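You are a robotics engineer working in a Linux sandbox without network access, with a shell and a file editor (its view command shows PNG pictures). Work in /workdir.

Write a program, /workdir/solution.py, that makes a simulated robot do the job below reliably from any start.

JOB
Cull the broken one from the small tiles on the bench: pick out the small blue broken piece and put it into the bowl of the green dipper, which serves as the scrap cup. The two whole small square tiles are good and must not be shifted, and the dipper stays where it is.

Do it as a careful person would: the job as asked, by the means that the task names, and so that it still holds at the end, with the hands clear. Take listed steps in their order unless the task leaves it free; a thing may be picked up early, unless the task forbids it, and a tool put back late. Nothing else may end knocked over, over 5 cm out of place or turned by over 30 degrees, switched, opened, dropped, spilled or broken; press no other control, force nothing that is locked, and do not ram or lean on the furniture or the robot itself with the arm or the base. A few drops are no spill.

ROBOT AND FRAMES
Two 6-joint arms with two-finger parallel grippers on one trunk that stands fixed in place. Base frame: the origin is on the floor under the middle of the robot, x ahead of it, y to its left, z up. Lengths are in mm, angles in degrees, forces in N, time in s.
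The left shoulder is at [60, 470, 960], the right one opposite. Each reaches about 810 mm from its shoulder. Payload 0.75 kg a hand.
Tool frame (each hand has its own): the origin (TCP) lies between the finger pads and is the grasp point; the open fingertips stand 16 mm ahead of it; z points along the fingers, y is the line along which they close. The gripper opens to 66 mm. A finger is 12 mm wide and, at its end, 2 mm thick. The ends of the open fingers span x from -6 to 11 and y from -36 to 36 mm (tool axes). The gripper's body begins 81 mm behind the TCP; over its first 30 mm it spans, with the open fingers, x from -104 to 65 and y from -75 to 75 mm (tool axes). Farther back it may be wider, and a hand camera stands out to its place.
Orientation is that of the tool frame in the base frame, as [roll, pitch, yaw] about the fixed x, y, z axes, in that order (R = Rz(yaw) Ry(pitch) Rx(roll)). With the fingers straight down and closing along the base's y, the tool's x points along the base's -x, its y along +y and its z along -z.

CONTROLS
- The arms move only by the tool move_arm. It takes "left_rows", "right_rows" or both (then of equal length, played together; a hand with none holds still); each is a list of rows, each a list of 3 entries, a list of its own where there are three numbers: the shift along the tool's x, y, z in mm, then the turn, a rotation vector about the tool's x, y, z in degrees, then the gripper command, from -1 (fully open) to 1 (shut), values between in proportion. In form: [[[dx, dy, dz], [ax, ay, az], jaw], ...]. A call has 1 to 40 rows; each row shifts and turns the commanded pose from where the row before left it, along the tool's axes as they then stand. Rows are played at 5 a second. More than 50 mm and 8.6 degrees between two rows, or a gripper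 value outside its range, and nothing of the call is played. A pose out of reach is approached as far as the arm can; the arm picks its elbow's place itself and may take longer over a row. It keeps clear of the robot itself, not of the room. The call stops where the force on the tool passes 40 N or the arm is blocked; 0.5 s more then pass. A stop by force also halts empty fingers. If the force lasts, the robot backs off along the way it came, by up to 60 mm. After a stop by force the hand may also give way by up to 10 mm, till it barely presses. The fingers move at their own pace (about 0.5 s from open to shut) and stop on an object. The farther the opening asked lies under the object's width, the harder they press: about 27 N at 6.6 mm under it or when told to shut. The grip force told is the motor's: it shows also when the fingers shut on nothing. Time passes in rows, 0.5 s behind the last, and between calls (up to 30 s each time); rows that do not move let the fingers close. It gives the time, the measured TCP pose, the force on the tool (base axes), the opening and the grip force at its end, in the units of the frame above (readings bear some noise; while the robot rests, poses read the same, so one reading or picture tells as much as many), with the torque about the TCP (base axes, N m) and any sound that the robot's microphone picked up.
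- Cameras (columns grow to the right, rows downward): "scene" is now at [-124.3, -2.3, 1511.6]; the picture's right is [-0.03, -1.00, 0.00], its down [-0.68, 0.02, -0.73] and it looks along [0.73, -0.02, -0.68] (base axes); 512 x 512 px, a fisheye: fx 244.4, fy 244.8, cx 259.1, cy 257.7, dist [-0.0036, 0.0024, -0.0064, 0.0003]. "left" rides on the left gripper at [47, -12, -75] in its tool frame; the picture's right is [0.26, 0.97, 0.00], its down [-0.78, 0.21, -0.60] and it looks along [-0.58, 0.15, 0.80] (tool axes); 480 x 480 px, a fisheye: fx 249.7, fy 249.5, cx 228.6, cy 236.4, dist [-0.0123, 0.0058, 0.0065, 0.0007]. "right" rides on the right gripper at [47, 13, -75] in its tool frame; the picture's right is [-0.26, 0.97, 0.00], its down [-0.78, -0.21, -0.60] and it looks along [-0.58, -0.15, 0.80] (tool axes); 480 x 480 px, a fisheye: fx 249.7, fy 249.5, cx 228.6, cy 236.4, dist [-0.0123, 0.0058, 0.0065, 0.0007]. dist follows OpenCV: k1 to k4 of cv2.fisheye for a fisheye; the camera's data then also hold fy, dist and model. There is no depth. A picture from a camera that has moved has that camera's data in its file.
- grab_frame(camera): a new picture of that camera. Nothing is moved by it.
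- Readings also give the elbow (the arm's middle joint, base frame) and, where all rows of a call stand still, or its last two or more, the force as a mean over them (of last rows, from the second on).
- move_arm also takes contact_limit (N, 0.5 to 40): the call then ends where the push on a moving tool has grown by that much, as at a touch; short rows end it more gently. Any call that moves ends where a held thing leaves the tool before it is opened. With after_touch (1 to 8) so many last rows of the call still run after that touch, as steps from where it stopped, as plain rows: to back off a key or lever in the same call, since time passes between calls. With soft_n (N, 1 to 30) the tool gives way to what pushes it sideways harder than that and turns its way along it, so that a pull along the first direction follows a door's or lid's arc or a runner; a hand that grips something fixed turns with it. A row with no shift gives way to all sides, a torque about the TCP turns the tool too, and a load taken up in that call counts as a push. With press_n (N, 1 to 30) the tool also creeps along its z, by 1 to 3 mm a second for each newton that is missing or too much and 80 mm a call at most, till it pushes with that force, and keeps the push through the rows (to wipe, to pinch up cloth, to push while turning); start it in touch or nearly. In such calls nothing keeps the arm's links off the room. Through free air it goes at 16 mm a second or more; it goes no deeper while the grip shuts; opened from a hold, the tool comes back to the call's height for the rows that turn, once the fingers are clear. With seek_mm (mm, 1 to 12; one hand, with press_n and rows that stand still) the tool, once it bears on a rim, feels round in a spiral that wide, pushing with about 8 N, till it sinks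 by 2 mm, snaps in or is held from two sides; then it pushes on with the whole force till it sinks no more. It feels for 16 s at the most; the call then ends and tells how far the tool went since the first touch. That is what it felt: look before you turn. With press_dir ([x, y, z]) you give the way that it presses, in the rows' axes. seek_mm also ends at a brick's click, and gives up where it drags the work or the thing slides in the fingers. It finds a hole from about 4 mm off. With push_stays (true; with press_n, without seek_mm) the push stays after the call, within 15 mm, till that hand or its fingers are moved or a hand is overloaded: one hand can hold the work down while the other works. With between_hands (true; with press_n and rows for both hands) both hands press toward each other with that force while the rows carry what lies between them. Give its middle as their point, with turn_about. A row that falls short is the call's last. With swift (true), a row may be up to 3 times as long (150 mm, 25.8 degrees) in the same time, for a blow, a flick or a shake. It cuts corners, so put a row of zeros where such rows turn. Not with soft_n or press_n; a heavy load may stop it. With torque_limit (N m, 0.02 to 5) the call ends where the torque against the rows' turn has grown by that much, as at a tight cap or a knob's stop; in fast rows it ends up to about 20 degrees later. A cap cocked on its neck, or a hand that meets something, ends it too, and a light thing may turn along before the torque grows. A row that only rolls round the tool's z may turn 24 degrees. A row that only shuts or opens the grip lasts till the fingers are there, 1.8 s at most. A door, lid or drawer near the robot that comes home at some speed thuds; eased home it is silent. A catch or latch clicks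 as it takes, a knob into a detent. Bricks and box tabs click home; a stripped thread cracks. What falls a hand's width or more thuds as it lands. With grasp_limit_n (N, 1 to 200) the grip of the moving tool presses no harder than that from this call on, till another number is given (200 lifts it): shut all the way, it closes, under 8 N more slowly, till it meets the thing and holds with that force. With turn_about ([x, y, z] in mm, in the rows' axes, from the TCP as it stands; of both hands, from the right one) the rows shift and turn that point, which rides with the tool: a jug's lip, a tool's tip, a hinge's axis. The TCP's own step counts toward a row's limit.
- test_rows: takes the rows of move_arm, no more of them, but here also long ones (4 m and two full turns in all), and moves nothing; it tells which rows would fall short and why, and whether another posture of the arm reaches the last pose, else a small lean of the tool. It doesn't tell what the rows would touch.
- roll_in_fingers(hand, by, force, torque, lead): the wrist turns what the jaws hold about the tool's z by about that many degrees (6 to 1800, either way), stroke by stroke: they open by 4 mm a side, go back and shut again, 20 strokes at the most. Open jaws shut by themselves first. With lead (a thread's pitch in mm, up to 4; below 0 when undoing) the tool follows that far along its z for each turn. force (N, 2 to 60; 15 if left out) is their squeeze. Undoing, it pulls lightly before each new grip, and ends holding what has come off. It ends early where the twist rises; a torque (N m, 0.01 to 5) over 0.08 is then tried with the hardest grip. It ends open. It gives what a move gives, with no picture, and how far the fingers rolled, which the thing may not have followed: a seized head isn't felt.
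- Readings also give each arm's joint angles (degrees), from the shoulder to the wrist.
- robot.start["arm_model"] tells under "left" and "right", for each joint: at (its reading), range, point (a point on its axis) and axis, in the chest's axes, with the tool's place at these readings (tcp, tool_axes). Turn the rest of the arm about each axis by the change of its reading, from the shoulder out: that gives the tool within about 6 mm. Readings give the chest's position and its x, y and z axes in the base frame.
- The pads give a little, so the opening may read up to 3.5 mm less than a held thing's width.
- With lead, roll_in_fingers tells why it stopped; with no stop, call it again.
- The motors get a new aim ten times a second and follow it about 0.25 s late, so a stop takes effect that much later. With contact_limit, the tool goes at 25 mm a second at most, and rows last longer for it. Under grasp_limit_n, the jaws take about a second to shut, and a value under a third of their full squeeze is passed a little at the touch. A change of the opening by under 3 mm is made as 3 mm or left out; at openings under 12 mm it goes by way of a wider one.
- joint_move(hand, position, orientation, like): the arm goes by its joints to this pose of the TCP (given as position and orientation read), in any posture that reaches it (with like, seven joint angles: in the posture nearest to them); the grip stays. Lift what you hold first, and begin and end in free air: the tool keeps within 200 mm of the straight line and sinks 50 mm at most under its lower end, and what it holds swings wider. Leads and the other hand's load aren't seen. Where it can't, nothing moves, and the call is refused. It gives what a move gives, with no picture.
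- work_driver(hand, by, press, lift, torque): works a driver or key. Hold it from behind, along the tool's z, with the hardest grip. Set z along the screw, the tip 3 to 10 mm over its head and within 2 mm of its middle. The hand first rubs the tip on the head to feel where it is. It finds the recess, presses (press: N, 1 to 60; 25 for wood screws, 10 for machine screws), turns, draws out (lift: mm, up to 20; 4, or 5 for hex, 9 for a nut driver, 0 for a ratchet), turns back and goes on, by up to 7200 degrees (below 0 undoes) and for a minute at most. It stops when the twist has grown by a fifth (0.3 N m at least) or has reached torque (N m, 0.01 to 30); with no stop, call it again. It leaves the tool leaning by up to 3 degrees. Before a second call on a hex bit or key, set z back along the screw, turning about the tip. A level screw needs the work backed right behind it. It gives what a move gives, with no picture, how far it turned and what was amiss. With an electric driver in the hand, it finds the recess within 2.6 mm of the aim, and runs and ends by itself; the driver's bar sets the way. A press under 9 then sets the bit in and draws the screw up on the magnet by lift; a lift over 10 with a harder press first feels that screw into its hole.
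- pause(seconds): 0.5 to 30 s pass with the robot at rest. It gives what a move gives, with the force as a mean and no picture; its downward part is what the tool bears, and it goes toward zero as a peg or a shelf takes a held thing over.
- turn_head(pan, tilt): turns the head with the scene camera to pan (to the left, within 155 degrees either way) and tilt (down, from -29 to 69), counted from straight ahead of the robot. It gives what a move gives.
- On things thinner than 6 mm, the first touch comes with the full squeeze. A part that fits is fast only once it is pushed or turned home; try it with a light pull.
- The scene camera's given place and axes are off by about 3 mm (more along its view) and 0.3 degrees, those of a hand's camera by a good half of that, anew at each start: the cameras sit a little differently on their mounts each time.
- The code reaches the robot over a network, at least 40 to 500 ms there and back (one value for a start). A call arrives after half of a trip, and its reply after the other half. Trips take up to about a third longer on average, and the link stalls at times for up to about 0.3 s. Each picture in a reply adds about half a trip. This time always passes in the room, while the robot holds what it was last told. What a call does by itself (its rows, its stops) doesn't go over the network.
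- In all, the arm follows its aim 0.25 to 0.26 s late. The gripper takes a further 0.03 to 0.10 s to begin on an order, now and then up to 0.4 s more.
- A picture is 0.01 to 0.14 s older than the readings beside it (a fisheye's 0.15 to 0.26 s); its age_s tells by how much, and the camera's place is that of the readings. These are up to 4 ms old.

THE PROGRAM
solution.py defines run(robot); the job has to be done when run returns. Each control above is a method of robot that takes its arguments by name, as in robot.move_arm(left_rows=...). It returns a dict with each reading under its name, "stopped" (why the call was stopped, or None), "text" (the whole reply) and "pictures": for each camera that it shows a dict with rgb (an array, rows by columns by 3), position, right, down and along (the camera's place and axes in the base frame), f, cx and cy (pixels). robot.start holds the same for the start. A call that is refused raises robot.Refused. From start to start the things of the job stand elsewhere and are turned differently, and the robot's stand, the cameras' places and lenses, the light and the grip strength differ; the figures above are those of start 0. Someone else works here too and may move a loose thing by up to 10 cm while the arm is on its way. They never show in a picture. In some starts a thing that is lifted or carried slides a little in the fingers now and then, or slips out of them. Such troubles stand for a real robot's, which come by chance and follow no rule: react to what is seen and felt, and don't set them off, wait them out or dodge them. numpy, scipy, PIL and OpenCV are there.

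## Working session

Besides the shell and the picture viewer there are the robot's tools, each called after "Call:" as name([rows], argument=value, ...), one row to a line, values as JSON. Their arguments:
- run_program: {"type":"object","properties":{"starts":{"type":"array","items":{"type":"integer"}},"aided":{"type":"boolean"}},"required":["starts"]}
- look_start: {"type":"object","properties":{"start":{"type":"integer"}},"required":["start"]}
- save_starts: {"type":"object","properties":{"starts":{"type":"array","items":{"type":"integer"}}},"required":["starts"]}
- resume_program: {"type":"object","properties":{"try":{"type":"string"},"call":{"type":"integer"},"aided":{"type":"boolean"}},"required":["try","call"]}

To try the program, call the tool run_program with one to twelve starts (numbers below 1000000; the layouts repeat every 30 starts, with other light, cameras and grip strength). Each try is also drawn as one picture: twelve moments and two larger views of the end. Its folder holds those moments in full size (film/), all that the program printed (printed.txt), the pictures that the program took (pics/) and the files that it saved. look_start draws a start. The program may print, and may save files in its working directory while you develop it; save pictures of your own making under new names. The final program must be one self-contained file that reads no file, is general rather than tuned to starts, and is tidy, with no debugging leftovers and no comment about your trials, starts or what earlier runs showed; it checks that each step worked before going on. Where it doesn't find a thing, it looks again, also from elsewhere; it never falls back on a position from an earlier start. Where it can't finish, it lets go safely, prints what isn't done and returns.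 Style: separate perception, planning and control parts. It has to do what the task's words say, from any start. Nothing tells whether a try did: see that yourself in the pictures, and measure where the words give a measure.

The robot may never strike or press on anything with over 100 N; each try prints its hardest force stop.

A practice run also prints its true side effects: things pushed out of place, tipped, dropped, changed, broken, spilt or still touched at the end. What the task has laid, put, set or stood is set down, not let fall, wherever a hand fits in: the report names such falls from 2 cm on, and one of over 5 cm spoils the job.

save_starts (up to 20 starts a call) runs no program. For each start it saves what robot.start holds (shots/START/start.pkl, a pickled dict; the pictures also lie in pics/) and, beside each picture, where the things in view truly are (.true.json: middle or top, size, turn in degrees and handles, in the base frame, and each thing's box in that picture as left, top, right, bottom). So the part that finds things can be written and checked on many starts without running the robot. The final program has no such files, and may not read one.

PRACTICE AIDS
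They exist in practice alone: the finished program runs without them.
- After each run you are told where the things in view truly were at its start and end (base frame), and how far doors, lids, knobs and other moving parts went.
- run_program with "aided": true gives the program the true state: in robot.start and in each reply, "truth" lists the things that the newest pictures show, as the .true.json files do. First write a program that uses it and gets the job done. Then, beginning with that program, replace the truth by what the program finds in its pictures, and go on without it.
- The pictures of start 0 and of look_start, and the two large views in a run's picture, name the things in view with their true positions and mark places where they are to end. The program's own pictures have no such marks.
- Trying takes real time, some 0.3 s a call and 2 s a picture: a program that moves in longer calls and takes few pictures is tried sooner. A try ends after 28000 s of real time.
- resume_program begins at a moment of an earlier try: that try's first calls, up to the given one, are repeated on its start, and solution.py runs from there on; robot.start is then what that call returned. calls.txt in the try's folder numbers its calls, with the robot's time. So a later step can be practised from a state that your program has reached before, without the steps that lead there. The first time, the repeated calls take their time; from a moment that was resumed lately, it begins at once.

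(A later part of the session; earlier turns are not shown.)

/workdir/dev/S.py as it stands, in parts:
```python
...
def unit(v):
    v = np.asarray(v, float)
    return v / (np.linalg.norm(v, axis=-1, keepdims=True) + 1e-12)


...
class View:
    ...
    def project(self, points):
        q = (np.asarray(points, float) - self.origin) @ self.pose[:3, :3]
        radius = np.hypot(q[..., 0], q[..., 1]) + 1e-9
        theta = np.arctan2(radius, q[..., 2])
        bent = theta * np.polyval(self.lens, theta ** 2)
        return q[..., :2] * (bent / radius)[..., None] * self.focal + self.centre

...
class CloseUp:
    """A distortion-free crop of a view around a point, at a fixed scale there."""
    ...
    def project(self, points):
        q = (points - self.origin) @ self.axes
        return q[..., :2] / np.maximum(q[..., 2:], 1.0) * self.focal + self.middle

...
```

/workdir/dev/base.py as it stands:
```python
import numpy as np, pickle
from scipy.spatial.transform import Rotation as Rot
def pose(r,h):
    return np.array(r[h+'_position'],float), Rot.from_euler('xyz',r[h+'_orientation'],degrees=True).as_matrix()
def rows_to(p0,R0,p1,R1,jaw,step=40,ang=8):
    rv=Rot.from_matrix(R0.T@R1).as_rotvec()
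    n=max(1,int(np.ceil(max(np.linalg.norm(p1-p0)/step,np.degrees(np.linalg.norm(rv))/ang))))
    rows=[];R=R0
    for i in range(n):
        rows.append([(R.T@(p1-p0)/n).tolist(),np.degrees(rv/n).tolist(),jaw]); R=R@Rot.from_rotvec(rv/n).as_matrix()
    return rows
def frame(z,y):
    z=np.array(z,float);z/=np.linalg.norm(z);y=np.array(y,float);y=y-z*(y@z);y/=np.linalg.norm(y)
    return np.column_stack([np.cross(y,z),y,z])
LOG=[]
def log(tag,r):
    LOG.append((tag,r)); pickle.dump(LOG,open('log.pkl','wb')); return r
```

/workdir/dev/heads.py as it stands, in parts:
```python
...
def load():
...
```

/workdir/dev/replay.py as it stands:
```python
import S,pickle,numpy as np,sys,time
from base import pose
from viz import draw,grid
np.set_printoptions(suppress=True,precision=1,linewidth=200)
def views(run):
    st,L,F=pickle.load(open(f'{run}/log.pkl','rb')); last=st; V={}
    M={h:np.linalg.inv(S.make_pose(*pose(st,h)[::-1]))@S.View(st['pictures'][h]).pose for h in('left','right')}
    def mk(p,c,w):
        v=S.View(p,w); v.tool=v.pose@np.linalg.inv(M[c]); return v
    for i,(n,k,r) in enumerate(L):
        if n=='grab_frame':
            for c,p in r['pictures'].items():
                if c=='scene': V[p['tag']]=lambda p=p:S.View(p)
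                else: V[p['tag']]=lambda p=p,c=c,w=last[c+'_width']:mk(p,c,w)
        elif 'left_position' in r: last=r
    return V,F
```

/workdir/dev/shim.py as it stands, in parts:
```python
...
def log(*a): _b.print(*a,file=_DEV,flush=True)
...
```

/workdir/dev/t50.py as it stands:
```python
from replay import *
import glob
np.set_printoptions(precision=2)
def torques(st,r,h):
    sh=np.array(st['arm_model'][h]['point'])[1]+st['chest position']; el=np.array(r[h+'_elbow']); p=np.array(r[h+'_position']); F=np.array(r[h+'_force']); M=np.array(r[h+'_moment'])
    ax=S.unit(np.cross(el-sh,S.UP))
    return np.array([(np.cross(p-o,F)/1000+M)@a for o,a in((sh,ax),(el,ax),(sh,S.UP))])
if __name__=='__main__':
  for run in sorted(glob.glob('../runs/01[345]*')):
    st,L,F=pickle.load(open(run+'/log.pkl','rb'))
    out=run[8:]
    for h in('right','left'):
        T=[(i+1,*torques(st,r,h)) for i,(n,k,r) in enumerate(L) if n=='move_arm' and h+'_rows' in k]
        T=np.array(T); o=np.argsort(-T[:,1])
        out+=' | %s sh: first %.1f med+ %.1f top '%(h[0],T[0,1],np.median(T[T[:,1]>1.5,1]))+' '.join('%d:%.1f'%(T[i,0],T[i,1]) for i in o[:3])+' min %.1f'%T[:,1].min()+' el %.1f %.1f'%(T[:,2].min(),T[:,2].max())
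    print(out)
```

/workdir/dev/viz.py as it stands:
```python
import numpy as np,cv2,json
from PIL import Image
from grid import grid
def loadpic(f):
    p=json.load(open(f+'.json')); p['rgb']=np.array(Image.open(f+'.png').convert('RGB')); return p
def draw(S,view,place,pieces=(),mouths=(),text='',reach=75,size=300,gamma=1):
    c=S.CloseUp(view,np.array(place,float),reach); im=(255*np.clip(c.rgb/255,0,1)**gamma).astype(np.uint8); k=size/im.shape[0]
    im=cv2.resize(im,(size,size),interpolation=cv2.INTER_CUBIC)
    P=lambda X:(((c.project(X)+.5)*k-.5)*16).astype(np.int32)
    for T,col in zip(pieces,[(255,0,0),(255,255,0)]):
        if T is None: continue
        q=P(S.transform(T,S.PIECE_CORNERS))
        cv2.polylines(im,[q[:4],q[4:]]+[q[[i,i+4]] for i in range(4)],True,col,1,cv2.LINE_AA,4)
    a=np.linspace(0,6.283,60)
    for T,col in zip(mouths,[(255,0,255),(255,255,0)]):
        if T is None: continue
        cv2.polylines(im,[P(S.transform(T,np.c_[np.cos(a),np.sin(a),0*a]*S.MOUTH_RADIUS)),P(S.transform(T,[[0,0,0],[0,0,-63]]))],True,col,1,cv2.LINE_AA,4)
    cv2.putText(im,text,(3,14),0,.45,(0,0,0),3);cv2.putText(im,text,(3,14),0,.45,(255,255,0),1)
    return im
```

View /workdir/runs/024_start357/film.png

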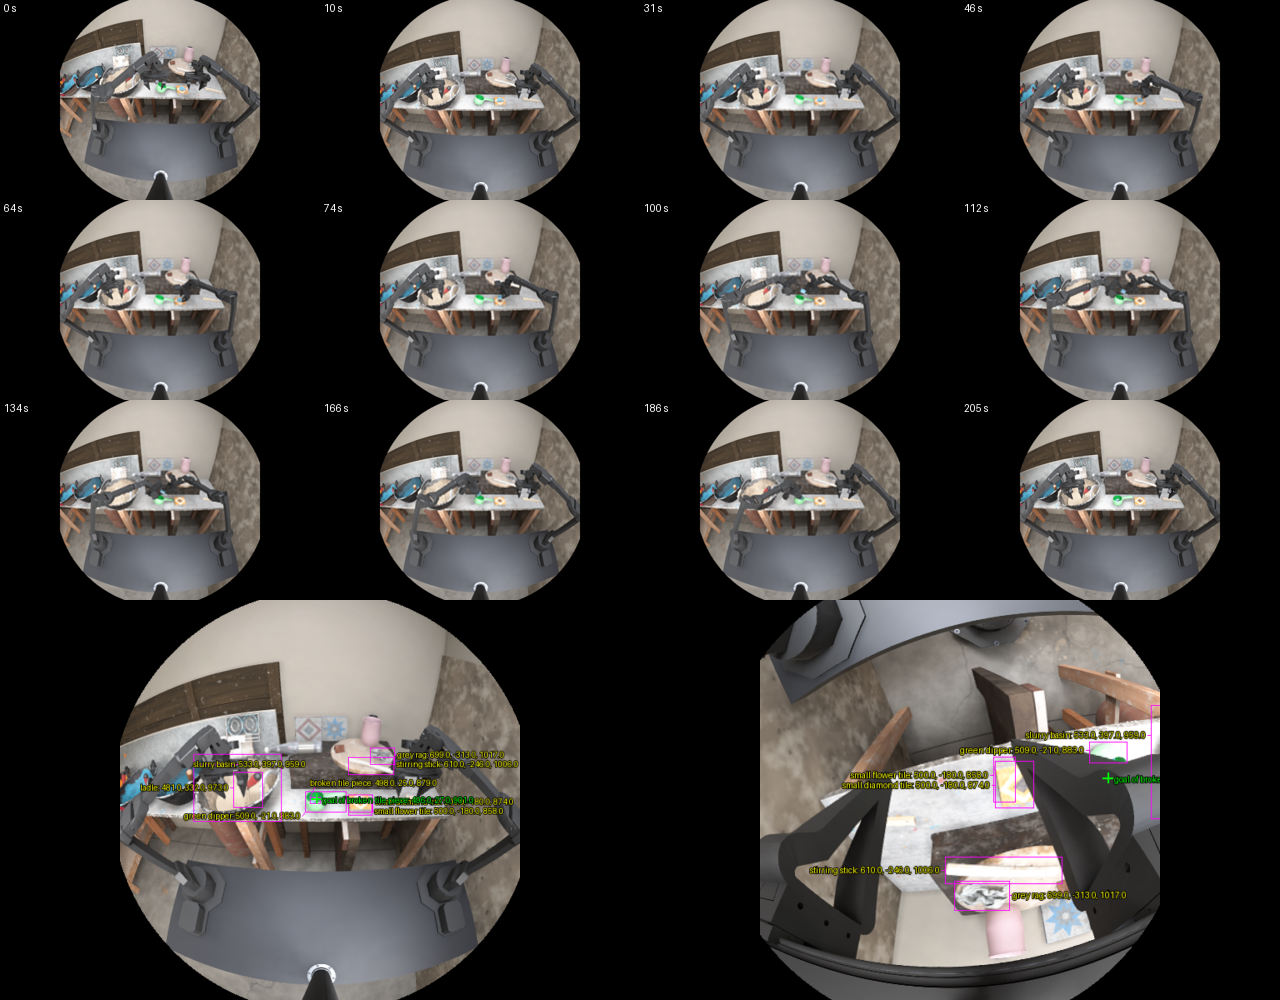

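```bash
cd /workdir/dev; grep -v '^ *peak\|^ *green' ../runs/024_start357/dev.txt | cut -c1-190 | tail -62; ls ../runs/024_start357; cat t51.py
```

```text
 47 t=114.4 left n=7 [487.4, 4.8, 1008.3] F [19.1, -16.1, 2.0] w 52.2 0.0 T-0.2 q [  42   29   72   32   37 -141]   
 48 t=116.2 left n=5 [485.4, 7.7, 1006.2] F [18.4, -15.3, 1.2] w 52.2 0.1 T-0.7 q [  42   28   73   31   37 -140]   
   [49l] track_piece q=0.76 (array([500.4, -26.6, 974.4]), array([-0.3,  2.5,  2.6])) [-2.5  1.3  0.4]
      gap 30 miss [ 1.  -1.9  1. ]
 50 t=120.0 left n=9 [489.2, -11.6, 994.1] F [-14.7, 16.0, -2.3] w 52.2 0.0 T-1.1 q [  43   32   69   30   36 -139]   
 51 t=121.9 left n=5 [493.5, -14.3, 988.1] F [-15.9, 15.6, -1.7] w 52.2 0.0 T-0.8 q [  43   33   68   30   36 -139]   
 52 t=124.5 left n=8 [493.9, -14.1, 991.1] F [9.4, -9.8, -4.3] w 52.2 0.0 T-3.0 q [  43   33   68   30   36 -139]   
 53 t=126.3 left n=5 [494.1, -12.7, 990.3] F [17.1, -14.9, -1.3] w 52.2 0.0 T-1.6 q [  43   33   68   30   36 -139]   
   [54l] track_piece q=0.89 (array([501.1, -29. , 972.5]), array([ 0.8, -2.3, -1.9])) [ 2.5 -1.7 -0.1]
      gap 0 miss [ 1.9 -0.2 -5. ]
 55 t=129.5 left n=6 [492.4, -13.6, 994.0] F [-16.9, 13.8, -3.6] w 52.2 0.0 T-1.3 q [  43   34   66   30   40 -142]   
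 56 t=131.5 left n=5 [493.6, -14.3, 988.1] F [-9.3, 8.5, 1.6] w 52.2 0.1 T1.0 q [  43   34   65   29   40 -142]   
 57 t=133.3 left n=5 [493.2, -15.7, 984.9] F [-11.6, 10.2, 1.7] w 52.2 0.1 T1.1 q [  43   35   65   30   40 -143]   
   [58l] track_piece q=1.00 (array([501.2, -27.9, 973.8]), array([0.1, 1. , 1.3])) [-3.4  1.6 -0.2]
      gap 0 miss [-1.3 -1.3  2.1]
 59 t=136.0 left n=3 [492.8, -17.6, 986.2] F [-10.3, 9.0, -0.5] w 17.4 33.0 T-0.1 q [  43   35   65   30   40 -143]   
 60 t=137.7 right n=3 [510.8, -47.0, 993.7] F [4.6, 3.1, 1.6] w 65.9 0.0 T0.8 q [ 29  41  58  57  67 -86]   
 61 t=140.5 right n=10 [521.3, -97.3, 1029.2] F [25.0, 11.3, 0.2] w 65.9 0.0 T-1.5 q [ 23  36  59  57  74 -86]   
 62 t=146.2 right n=24 [283.0, -268.8, 1136.3] F [6.9, 4.8, 0.5] w 65.9 0.1 T-0.9 q [ 42  -9  86   0 104  42]   
 63 t=156.5 left n=40 [477.7, 29.6, 1016.0] F [6.1, -4.9, -4.6] w 17.0 32.8 T-3.2 q [46 33 54  3 65 82]   
 64 t=161.0 left n=18 [481.4, 35.8, 1006.9] F [-20.8, 20.5, -7.6] w 17.0 33.4 T-3.7 q [ 45  40  42   3  77 160]   
   [65l] track_held_piece q=1.00 (array([488.4,  28.1, 990.3]), array([ 2.1,  0. , -0. ])) [-2.1  0.3 -0.1]
        tilt 23 to -74
   [65l] find_bowl q=0.71 (array([508.8,   9.7, 916.4]), array([5.2, 0.3, 1. ])) [-0.3 -0.2 -0.1]
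      plan 16.7 4.2 [  22.   -4.   67. -160.] [ 5. 23.]
 66 t=163.7 left n=3 [486.2, 35.2, 1002.6] F [-9.2, 9.1, -1.7] w 17.0 33.4 T-0.9 q [ 44  40  42   4  76 160]   
 67 t=165.9 left n=7 [492.1, 29.7, 984.2] F [3.4, -3.6, 5.9] w 17.0 33.0 T3.1 q [ 44  42  43   4  73 160]   
 68 t=167.8 left n=5 [493.0, 31.0, 982.1] F [-0.5, 1.5, 2.4] w 17.0 33.2 T1.8 q [ 44  42  44   4  73 160]   
   [69l] track_held_piece q=1.00 (array([500.1,  23.4, 965.6]), array([-0.,  0.,  0.])) [ 0.1 -0.1 -0.1]
        tilt 23 to -74
   [69l] find_bowl q=0.67 (array([508.7,   9.8, 916.4]), array([-0.1,  0.1,  0. ])) [-0.7 -0.4 -0.1]
      plan 15.6 4.2 [  24.   -4.   66. -160.] [ 6. 23.]
      gap 70 miss [ 0.1 -1.2  1.7]
 70 t=171.2 left n=7 [496.4, 26.2, 959.5] F [-1.8, 2.1, 3.1] w 17.0 32.9 T1.5 q [ 44  44  44   4  71 160]   
   [71l] track_held_piece q=1.00 (array([503.4,  18.8, 943. ]), array([ 0., -0., -0.])) [-0.1 -0.1  0.1]
        tilt 23 to -74
   [71l] find_bowl q=0.62 (array([508.5,   8.8, 915.9]), array([-0.3, -1. , -0.5])) [-0.4 -0.3 -0.1]
      plan 16.8 4.2 [  21.   -4.   68. -160.] [ 5. 23.]
      gap 45 miss [-2.2 -1.5 -2.1]
 72 t=174.6 left n=8 [499.7, 18.4, 930.5] F [-21.0, 20.6, -4.8] w 17.0 33.3 T-4.3 q [ 45  47  43   4  69 160]   
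 73 t=176.4 left n=5 [502.1, 15.9, 933.0] F [-4.4, 4.6, 1.4] w 17.0 32.9 T0.3 q [ 45  48  42   4  69 160]   
 74 t=179.0 left n=8 [501.9, 15.4, 934.5] F [19.0, -19.2, -1.6] w 17.0 32.9 T-0.3 q [ 45  48  42   4  69 160]   
   [75l] track_held_piece q=1.00 (array([509. ,   8.1, 918.3]), array([0.1, 0.2, 0. ])) [ 0.4 -0.2 -0.3]
        tilt 23 to -75
   [75l] find_bowl q=0.62 (array([508.4,   7.4, 915.6]), array([-0.1, -1.4, -0.3])) [ 0.1 -0.3 -0.1]
      plan 16.5 4.2 [  22.   -4.   67. -160.] [ 5. 23.]
      gap 20 miss [ 0.4 -0.5 -0.1]
 76 t=182.4 left n=8 [503.3, 14.3, 931.3] F [-12.4, 11.1, -1.4] w 17.0 33.4 T-1.8 q [ 45  48  43   4  68 160]   
 77 t=184.5 left n=6 [505.9, 11.3, 924.6] F [5.7, -4.6, 5.9] w 17.0 33.3 T3.6 q [ 45  48  43   4  67 160]   
 78 t=186.3 left n=5 [505.4, 11.5, 919.5] F [5.4, -5.8, 6.2] w 17.0 33.1 T3.9 q [ 45  48  44   4  66 160]   
 79 t=188.2 left n=5 [505.2, 11.6, 916.0] F [-6.6, 6.5, 2.8] w 17.0 32.6 T1.0 q [ 45  49  44   4  66 160]   
        tilt 23 to -75
   [80l] find_bowl q=0.62 (array([508.1,   7.1, 915.7]), array([-0.2, -0.3,  0.1])) [ 0.2 -0.5 -0.2]
 81 t=190.7 left n=3 [504.7, 11.0, 915.9] F [-15.5, 16.2, -1.9] w 25.2 0.1 T-2.0 q [ 45  49  44   4  66 160]   
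 82 t=194.0 left n=12 [493.2, 24.6, 976.0] F [-2.6, 1.2, -9.7] w 25.2 0.0 T-5.6 q [ 44  43  43   4  72 160]   
 83 t=195.7 left n=3 [493.4, 24.9, 977.8] F [3.5, -4.4, -5.3] w 65.9 0.2 T-3.2 q [ 44  43  43   4  72 160]   
        tilt 21 to -73
   [84l] find_bowl q=0.96 (array([501.9,  28.4, 914.4]), array([-6.5, 21. , -1.1])) [-2.  -0.3  0.1]
      blue 405
 85 t=202.6 left n=26 [282.7, 270.3, 1139.3] F [11.1, -8.3, 7.5] w 65.9 0.1 T-0.1 q [ 42 -10  86   1 104  42]   
   [87s] spot_piece [492.  38. 891.]
>>> The broken piece lies in the dipper's bowl.
calls.txt
dev.txt
film
film.png
fits.png
log.pkl
pics
printed.txt
solution.py
from t50 import *
import re
for spec in sys.argv[1:]:
    run,a,b=spec.split(','); run='../runs/'+run; a,b=int(a),int(b)
    st,L,F=pickle.load(open(run+'/log.pkl','rb')); on=False; print('==',run)
    for l in open(run+'/dev.txt'):
        m=re.match(r' (\d+) t=\S+ (\w+)',l); t=''
        if m:
            i=int(m[1]); on=a<=i<=b; t=str(torques(st,L[i-1][2],m[2]).round(1))
            if on:
                k=L[i-1][1][m[2]+'_rows']; R=S.Rotation.from_euler('xyz',L[i-1][2][m[2]+'_orientation'],degrees=True).as_matrix(); t+=' cmd '+str((R@np.sum([x[0] for x in k],0)).round())
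        if on: print(re.sub(r' q \[.*?\]','',l.rstrip())[:150],t)
```

```bash
cd /workdir/dev; cat > t63.py <<'E'
import sys,pickle,numpy as np
from PIL import Image
run='../runs/'+sys.argv[1]; st,L,F=pickle.load(open(run+'/log.pkl','rb'))
P={p['tag']:p['rgb'] for n,k,r in L for p in r.get('pictures',{}).values()}
ims=[np.array(Image.fromarray(P[t]).resize((600,600),Image.BICUBIC)) for t in sys.argv[2:]]
ims+=[ims[0]*0]*(-len(ims)%3)
Image.fromarray(np.vstack([np.hstack(ims[i:i+3]) for i in range(0,len(ims),3)])).save('../v.png')
E
python3 t63.py 024_start357 75l 79l 80l 81l 82l 84l || python3 t63.py 024_start357 75l 80l 84l; ls ../runs/024_start357/pics | tail -20; ls ../runs/024_start357/film
```

```text
064_left.json
064_left.png
070_left.json
070_left.png
075_left.json
075_left.png
085_left.json
085_left.png
090_left.json
090_left.png
092_left.json
092_left.png
097_left.json
097_left.png
103_left.json
103_left.png
107_left.json
107_left.png
111_scene.json
111_scene.png
00_0s.png
01_10s.png
02_31s.png
03_46s.png
04_64s.png
05_74s.png
06_100s.png
07_112s.png
08_134s.png
09_166s.png
10_186s.png
11_205s.pngTraceback (most recent call last):
  File "/workdir/dev/t63.py", line 5, in <module>
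    ims=[np.array(Image.fromarray(P[t]).resize((600,600),Image.BICUBIC)) for t in sys.argv[2:]]
                                  ~^^^
KeyError: '79l'
```

View /workdir/v.png

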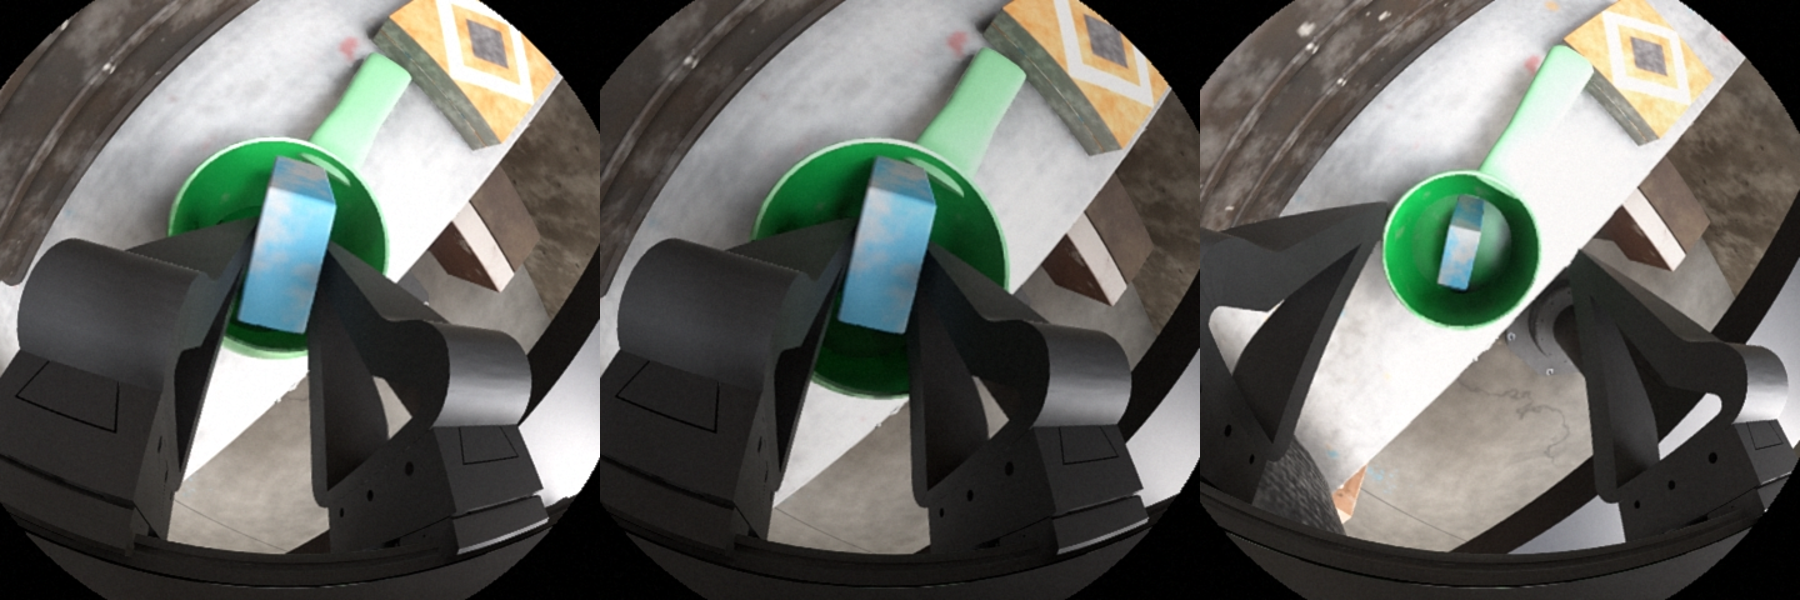

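```bash
cd /workdir/dev; cat t52.py; for p in 014 015 016 017 018 019 020 022 023 024; do python3 t52.py $p 2>&1 | cut -c1-200; done
```

```text
from t50 import *
for run in sorted(glob.glob('../runs/%s*'%sys.argv[1])):
    st,L,F=pickle.load(open(run+'/log.pkl','rb'))
    idx=[i for i,(n,k,r) in enumerate(L) if n=='move_arm' and 'left_rows' in k and 23<r['left_width']<28]
    if not idx: continue
    i=idx[0]; r=L[i][2]; r2=L[i+1][2]
    R=S.Rotation.from_euler('xyz',r['left_orientation'],degrees=True).as_matrix()
    B=[(int(f[1][:-1]),f[4]) for f in F if f[0]=='find_bowl' and f[4] is not None]
    b=[T[:3,3] for t,T in B if t<=i+1][-2:]+[T[:3,3] for t,T in B if t>i+1][:1]
    print(run[8:],'call',i+1,'tq',torques(st,L[i-2][2],'left')[0].round(1),torques(st,r,'left')[0].round(1),'out',((np.array(r2['left_position'])-r['left_position'])@R).round(),'cmd',np.sum([x[0] for x in L[i+1][1]['left_rows']],0).round(),'bowl',np.diff(b,axis=0).round().tolist())
014_start147 call 78 tq 1.1 4.1 out [ -6.   3. -53.] cmd [  4.   1. -80.] bowl [[3.0, -5.0, 1.0], [-4.0, -0.0, 0.0]]
014_start163 call 75 tq -1.7 0.6 out [  1.   2. -59.] cmd [ -5.   5. -80.] bowl [[-2.0, 0.0, -0.0], [4.0, 6.0, 2.0]]
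014_start168 call 86 tq 2.9 -3.4 out [  7.  -1. -57.] cmd [ -1.  -0. -80.] bowl [[2.0, -1.0, 0.0], [-5.0, 3.0, 0.0]]
014_start83 call 94 tq -3.2 -3.3 out [ -1.  -9. -57.] cmd [ -5. -10. -79.] bowl [[-0.0, -0.0, 0.0], [2.0, -6.0, -3.0]]
014_start84 call 73 tq -4.1 1.5 out [  5.  -1. -57.] cmd [ -3.  -3. -80.] bowl [[1.0, 0.0, -1.0], [5.0, -9.0, -0.0]]
014_start85 call 86 tq -1.2 -2.0 out [  5.  -3. -59.] cmd [ -4.   1. -80.] bowl [[2.0, -1.0, -1.0], [3.0, 1.0, -2.0]]
014_start86 call 75 tq 2.4 -0.6 out [ -0.   4. -56.] cmd [ -3.   5. -80.] bowl [[-0.0, 1.0, -2.0], [-1.0, -1.0, 3.0]]
014_start88 call 80 tq 3.3 -3.6 out [  1.   2. -59.] cmd [  8.   0. -80.] bowl [[1.0, 1.0, -1.0], [-3.0, 5.0, 1.0]]
014_start89 call 74 tq 1.6 1.2 out [  2.   1. -58.] cmd [ -1.  -0. -80.] bowl [[-1.0, 0.0, -1.0], [6.0, -7.0, -1.0]]
014_start90 call 94 tq -4.6 -3.5 out [ -2.   3. -55.] cmd [  8.  -0. -80.] bowl [[-1.0, -1.0, 0.0], [3.0, 2.0, 0.0]]
014_start91 call 76 tq 2.9 -1.3 out [  1.   2. -52.] cmd [ -4.   4. -80.] bowl [[1.0, 0.0, -1.0], [-1.0, 5.0, 2.0]]
014_start93 call 105 tq -3.6 3.0 out [  3.  -2. -57.] cmd [ -7.  -3. -80.] bowl [[-6.0, -6.0, -2.0], [13.0, 1.0, 1.0]]
015_start182 call 114 tq -3.8 -1.9 out [  4.   4. -53.] cmd [ -4.  -1. -80.] bowl [[-1.0, -0.0, 0.0], [10.0, 1.0, -1.0]]
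015_start187 call 150 tq -1.2 3.0 out [  3.   0. -54.] cmd [ -3.   4. -80.] bowl [[7.0, -7.0, 6.0], [-4.0, 7.0, -5.0]]
015_start191 call 132 tq 3.9 0.6 out [  6.   0. -57.] cmd [ -2.   0. -80.] bowl [[-8.0, -2.0, -2.0], [7.0, 3.0, 1.0]]
015_start193 call 121 tq -1.5 -2.4 out [  0.   0. -54.] cmd [ -9.   1. -79.] bowl [[-0.0, -0.0, 0.0], [2.0, 6.0, 1.0]]
015_start197 call 107 tq 1.9 -3.0 out [ -1.   4. -53.] cmd [  1.  -3. -80.] bowl [[1.0, 1.0, -0.0], [6.0, -2.0, -0.0]]
015_start199 call 117 tq 1.0 -1.8 out [ -0.  -9. -54.] cmd [  0. -11. -79.] bowl [[2.0, 2.0, -1.0], [-10.0, -6.0, 2.0]]
015_start201 call 103 tq -3.5 -4.3 out [  6.   1. -66.] cmd [  3.  -1. -80.] bowl [[9.0, -6.0, -5.0], [-10.0, 2.0, 6.0]]
015_start206 call 158 tq 0.4 0.0 out [ -0.   4. -70.] cmd [ -1.   3. -80.] bowl [[-0.0, 1.0, -0.0], [2.0, -1.0, 1.0]]
Traceback (most recent call last):
  File "/workdir/dev/t52.py", line 3, in <module>
    st,L,F=pickle.load(open(run+'/log.pkl','rb'))
                       ~~~~^^^^^^^^^^^^^^^^^^^^^
FileNotFoundError: [Errno 2] No such file or directory: '../runs/016_start187/log.pkl'
018_start147 call 1 tq 2.1 2.7 out [-4.  1. -1.] cmd [  0   0 -10] bowl []
019_start182 call 76 tq 0.4 -2.3 out [ -2.  -3. -55.] cmd [-15.  -3. -83.] bowl [[-1.0, -1.0, -0.0], [13.0, 4.0, 4.0]]
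019_start187 call 75 tq 2.1 -3.3 out [ -6.   8. -54.] cmd [-15.   6. -80.] bowl [[0.0, 1.0, -1.0], [9.0, -5.0, 0.0]]
019_start210 call 82 tq -0.5 3.3 out [  7.  -2. -59.] cmd [ 20.  -6. -85.] bowl [[-1.0, -1.0, 0.0], [1.0, 2.0, 0.0]]
019_start214 call 79 tq 0.6 -2.1 out [ -3.  -3. -63.] cmd [ -8.  -7. -86.] bowl [[1.0, 0.0, -1.0], [6.0, -4.0, -0.0]]
019_start218 call 71 tq -3.0 -3.4 out [  0.   9. -56.] cmd [ -1.   5. -81.] bowl [[1.0, 0.0, 0.0], [4.0, 3.0, -1.0]]
019_start220 call 68 tq -0.9 -3.4 out [  3.   9. -56.] cmd [  0.   4. -81.] bowl [[1.0, 1.0, 1.0], [7.0, 4.0, -0.0]]
019_start224 call 76 tq -0.3 -0.2 out [  6.  -5. -61.] cmd [  5.   4. -89.] bowl [[-1.0, -3.0, 3.0], [-4.0, 1.0, -3.0]]
019_start232 call 74 tq -0.6 -1.8 out [  3.  -5. -58.] cmd [ 10.  -1. -82.] bowl [[3.0, -1.0, -1.0], [-0.0, -2.0, 2.0]]
019_start235 call 75 tq -2.6 -2.5 out [  3.   2. -58.] cmd [  3.  15. -81.] bowl [[0.0, -1.0, -0.0], [4.0, 3.0, -1.0]]
019_start237 call 72 tq -0.6 -3.4 out [  5.   1. -61.] cmd [ 17.  -1. -86.] bowl [[-0.0, 1.0, 0.0], [0.0, -1.0, 0.0]]
019_start73 call 80 tq 0.7 3.5 out [ -6.   6. -57.] cmd [-20.   9. -83.] bowl [[-0.0, -0.0, -0.0], [0.0, 3.0, 2.0]]
019_start83 call 78 tq -0.3 3.9 out [ -3. -10. -56.] cmd [ -7.  -5. -78.] bowl [[-1.0, 13.0, -5.0], [1.0, -21.0, 5.0]]
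020_start241 call 72 tq -2.2 2.2 out [ -7.   7. -60.] cmd [-11.   7. -86.] bowl [[0.0, 0.0, -0.0], [-0.0, 2.0, 1.0]]
020_start243 call 82 tq -3.9 0.1 out [ -5.  -2. -62.] cmd [-16.  -3. -86.] bowl [[-1.0, -0.0, 0.0], [6.0, -6.0, 0.0]]
020_start245 call 77 tq -2.8 0.5 out [  4.   6. -57.] cmd [  2.  14. -81.] bowl [[0.0, -1.0, -1.0], [-1.0, 2.0, 1.0]]
020_start246 call 85 tq -2.7 2.6 out [  4. -11. -57.] cmd [  6.  -5. -81.] bowl [[1.0, 0.0, -0.0], [-1.0, -3.0, 1.0]]
020_start249 call 87 tq 1.3 1.4 out [  1.  -2. -62.] cmd [ -4.  -3. -87.] bowl [[-0.0, -0.0, -0.0], [-7.0, 4.0, 1.0]]
020_start251 call 84 tq -3.8 1.0 out [ -3.   4. -61.] cmd [ -4.  13. -84.] bowl [[1.0, -1.0, -0.0], [-18.0, 1.0, -2.0]]
020_start252 call 109 tq 0.2 2.4 out [  1.  -3. -58.] cmd [ -8.  -2. -85.] bowl [[1.0, 0.0, 0.0], [-4.0, 1.0, 1.0]]
020_start255 call 85 tq 2.0 -4.0 out [ -1.  -3. -60.] cmd [ -3.  -2. -65.] bowl [[0.0, -1.0, -1.0], [-9.0, 4.0, 2.0]]
020_start257 call 96 tq -3.3 2.5 out [  4.   0. -60.] cmd [  3.   7. -83.] bowl [[1.0, 1.0, -1.0], [-2.0, -2.0, 1.0]]
020_start259 call 84 tq 3.0 2.4 out [  5.  -4. -55.] cmd [  4.  -1. -80.] bowl [[-0.0, 0.0, -1.0], [-6.0, -4.0, 0.0]]
020_start261 call 212 tq -2.7 -3.0 out [ -3.  -4. -59.] cmd [ -8. -10. -85.] bowl [[0.0, 1.0, -1.0], [18.0, -6.0, -3.0]]
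020_start266 call 73 tq 2.2 -1.5 out [ -4.   4. -62.] cmd [ -7.   4. -85.] bowl [[-0.0, 0.0, 0.0], [-1.0, 2.0, 1.0]]
022_start300 call 92 tq -0.1 1.4 out [  1.   1. -56.] cmd [ 11.  -5. -77.] bowl [[-1.0, -2.0, -0.0], [1.0, 3.0, 1.0]]
022_start301 call 76 tq 2.8 -1.1 out [ -3.   3. -55.] cmd [-11.   5. -80.] bowl [[0.0, 1.0, -2.0], [10.0, -5.0, 0.0]]
022_start302 call 94 tq -0.6 -0.5 out [ -3.  -0. -53.] cmd [-12.  -3. -80.] bowl [[-1.0, -1.0, -1.0], [20.0, -4.0, -4.0]]
022_start303 call 85 tq 1.9 -2.9 out [  0.  -3. -57.] cmd [-11.  -4. -80.] bowl [[-1.0, 0.0, 1.0], [6.0, -6.0, -1.0]]
022_start304 call 73 tq 2.7 1.3 out [ -1.  -2. -61.] cmd [ -8.  -5. -86.] bowl [[1.0, 1.0, -0.0], [-13.0, 3.0, 2.0]]
022_start305 call 76 tq 1.6 1.6 out [  3.   4. -58.] cmd [  1.   5. -65.] bowl [[0.0, -0.0, -1.0], [-1.0, 2.0, 2.0]]
022_start306 call 66 tq -3.0 -3.6 out [  2.  -9. -54.] cmd [  5.  -6. -80.] bowl [[1.0, 0.0, -1.0], [-3.0, -2.0, 2.0]]
022_start307 call 74 tq 1.5 -2.0 out [ -8.   9. -54.] cmd [-19.   7. -81.] bowl [[0.0, 0.0, -1.0], [9.0, -3.0, -1.0]]
022_start308 call 76 tq 3.4 1.7 out [ -0.   9. -54.] cmd [ -4.   5. -81.] bowl [[1.0, 0.0, 0.0], [-7.0, -1.0, 1.0]]
022_start309 call 74 tq 3.5 0.3 out [ -1.  -2. -56.] cmd [ -8.  -4. -84.] bowl [[-0.0, -1.0, -1.0], [7.0, -3.0, -1.0]]
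022_start310 call 71 tq -2.2 -1.1 out [ -2.  10. -58.] cmd [ -3.   5. -83.] bowl [[1.0, 1.0, -1.0], [6.0, 5.0, 0.0]]
022_start311 call 76 tq -0.5 -0.8 out [ -3.  -2. -59.] cmd [-14.  -3. -85.] bowl [[1.0, -1.0, -1.0], [23.0, 2.0, -9.0]]
023_start312 call 117 tq 2.8 3.7 out [ -2.  -0. -62.] cmd [ -6.  -9. -88.] bowl [[1.0, 0.0, -1.0], [6.0, 1.0, -1.0]]
023_start313 call 112 tq 1.3 2.7 out [ -8.   4. -57.] cmd [-22.   8. -82.] bowl [[-1.0, -0.0, -0.0], [2.0, 5.0, 1.0]]
023_start315 call 114 tq -2.1 -1.7 out [  3.  -0. -58.] cmd [ -6.  -3. -84.] bowl [[-1.0, -0.0, -0.0], [-9.0, 3.0, 1.0]]
023_start316 call 108 tq -1.5 -3.3 out [  3.  -7. -57.] cmd [  5.  -0. -83.] bowl [[0.0, -1.0, -0.0], [-1.0, 1.0, -1.0]]
023_start317 call 124 tq -0.9 -3.4 out [  0.   1. -57.] cmd [ -1.  -8. -83.] bowl [[0.0, 1.0, -0.0], [7.0, -1.0, 0.0]]
024_start342 call 81 tq -3.7 -0.6 out [  3.  -0. -55.] cmd [ -0.  -6. -81.] bowl [[0.0, 0.0, 0.0], [6.0, 1.0, -1.0]]
024_start343 call 83 tq -1.5 -3.0 out [ -3.   6. -55.] cmd [-16.   8. -79.] bowl [[-1.0, -0.0, -0.0], [2.0, 3.0, 2.0]]
024_start344 call 76 tq 1.5 -1.7 out [  4.  -5. -57.] cmd [  3.   4. -85.] bowl [[1.0, 0.0, -0.0], [3.0, 8.0, 1.0]]
024_start345 call 79 tq -0.3 -2.5 out [  2.  -2. -56.] cmd [ -9.  -4. -81.] bowl [[-1.0, 0.0, -1.0], [-8.0, 4.0, 2.0]]
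024_start347 call 80 tq 2.7 3.7 out [  3.   0. -58.] cmd [  2.  -8. -84.] bowl [[1.0, 1.0, -0.0], [7.0, -1.0, 0.0]]
024_start348 call 83 tq 3.1 2.7 out [  1.  -1. -58.] cmd [ -7.  -1. -83.] bowl [[1.0, -0.0, -0.0], [-3.0, 2.0, 1.0]]
024_start349 call 78 tq 2.6 3.1 out [  0.  -9. -58.] cmd [ -2.  -8. -83.] bowl [[-0.0, 0.0, -1.0], [-7.0, -5.0, 1.0]]
024_start350 call 78 tq -2.8 -4.2 out [ -2.  -6. -61.] cmd [ -5.  -1. -85.] bowl [[1.0, 1.0, -0.0], [-2.0, -5.0, 2.0]]
024_start352 call 80 tq -1.9 -0.6 out [  4.  -4. -61.] cmd [ 10.  -1. -83.] bowl [[0.0, 1.0, -1.0], [1.0, -3.0, 2.0]]
024_start357 call 81 tq 1.0 -2.0 out [  6.   0. -62.] cmd [ 19.  -4. -91.] bowl [[-0.0, -0.0, 0.0], [-6.0, 21.0, -1.0]]
024_start358 call 77 tq -3.3 0.4 out [ -7.   5. -58.] cmd [-19.   7. -77.] bowl [[1.0, 2.0, -1.0], [8.0, -7.0, 2.0]]
024_start360 call 76 tq -4.9 1.9 out [  5.  -3. -58.] cmd [ 16.  -8. -85.] bowl [[-0.0, -1.0, 0.0], [1.0, 3.0, 1.0]]
```

```bash
cd /workdir/dev; cat > t64.py <<'E'
# last bowl picture before and after the release
from replay import *
import glob,cv2
from PIL import Image
ims=[]
for run in sorted(sum([glob.glob('../runs/'+g) for g in sys.argv[1:]],[])):
    V,F=views(run)
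    B=[f for f in F if f[0]=='find_bowl' and f[4] is not None]
    f=B[-1]; v=V[f[1]](); T=f[4]; n=T[:3,2]; hd=S.unit(n*(1,1,0))
    c=S.CloseUp(v,T[:3,3]-20*n,62); im=np.clip(c.rgb,0,255).astype(np.uint8)
    a,b=c.project(np.array([T[:3,3],T[:3,3]+hd*10])); ang=np.degrees(np.arctan2(*(b-a)[::-1]))
    im=cv2.warpAffine(im,cv2.getRotationMatrix2D((c.middle,c.middle),ang+90,1),im.shape[:2])
    s=int(run.split('start')[1]); cv2.putText(im,f'{s} L{s%30}',(3,14),0,.5,(255,0,0),2); ims.append(im)
ims+=[ims[0]*0]*(-len(ims)%6)
Image.fromarray(np.vstack([np.hstack(ims[i:i+6]) for i in range(0,len(ims),6)])).save('../v.png')
E
python3 t64.py '024_*' '022_*' '019_*'
```

```text
(no output)
```

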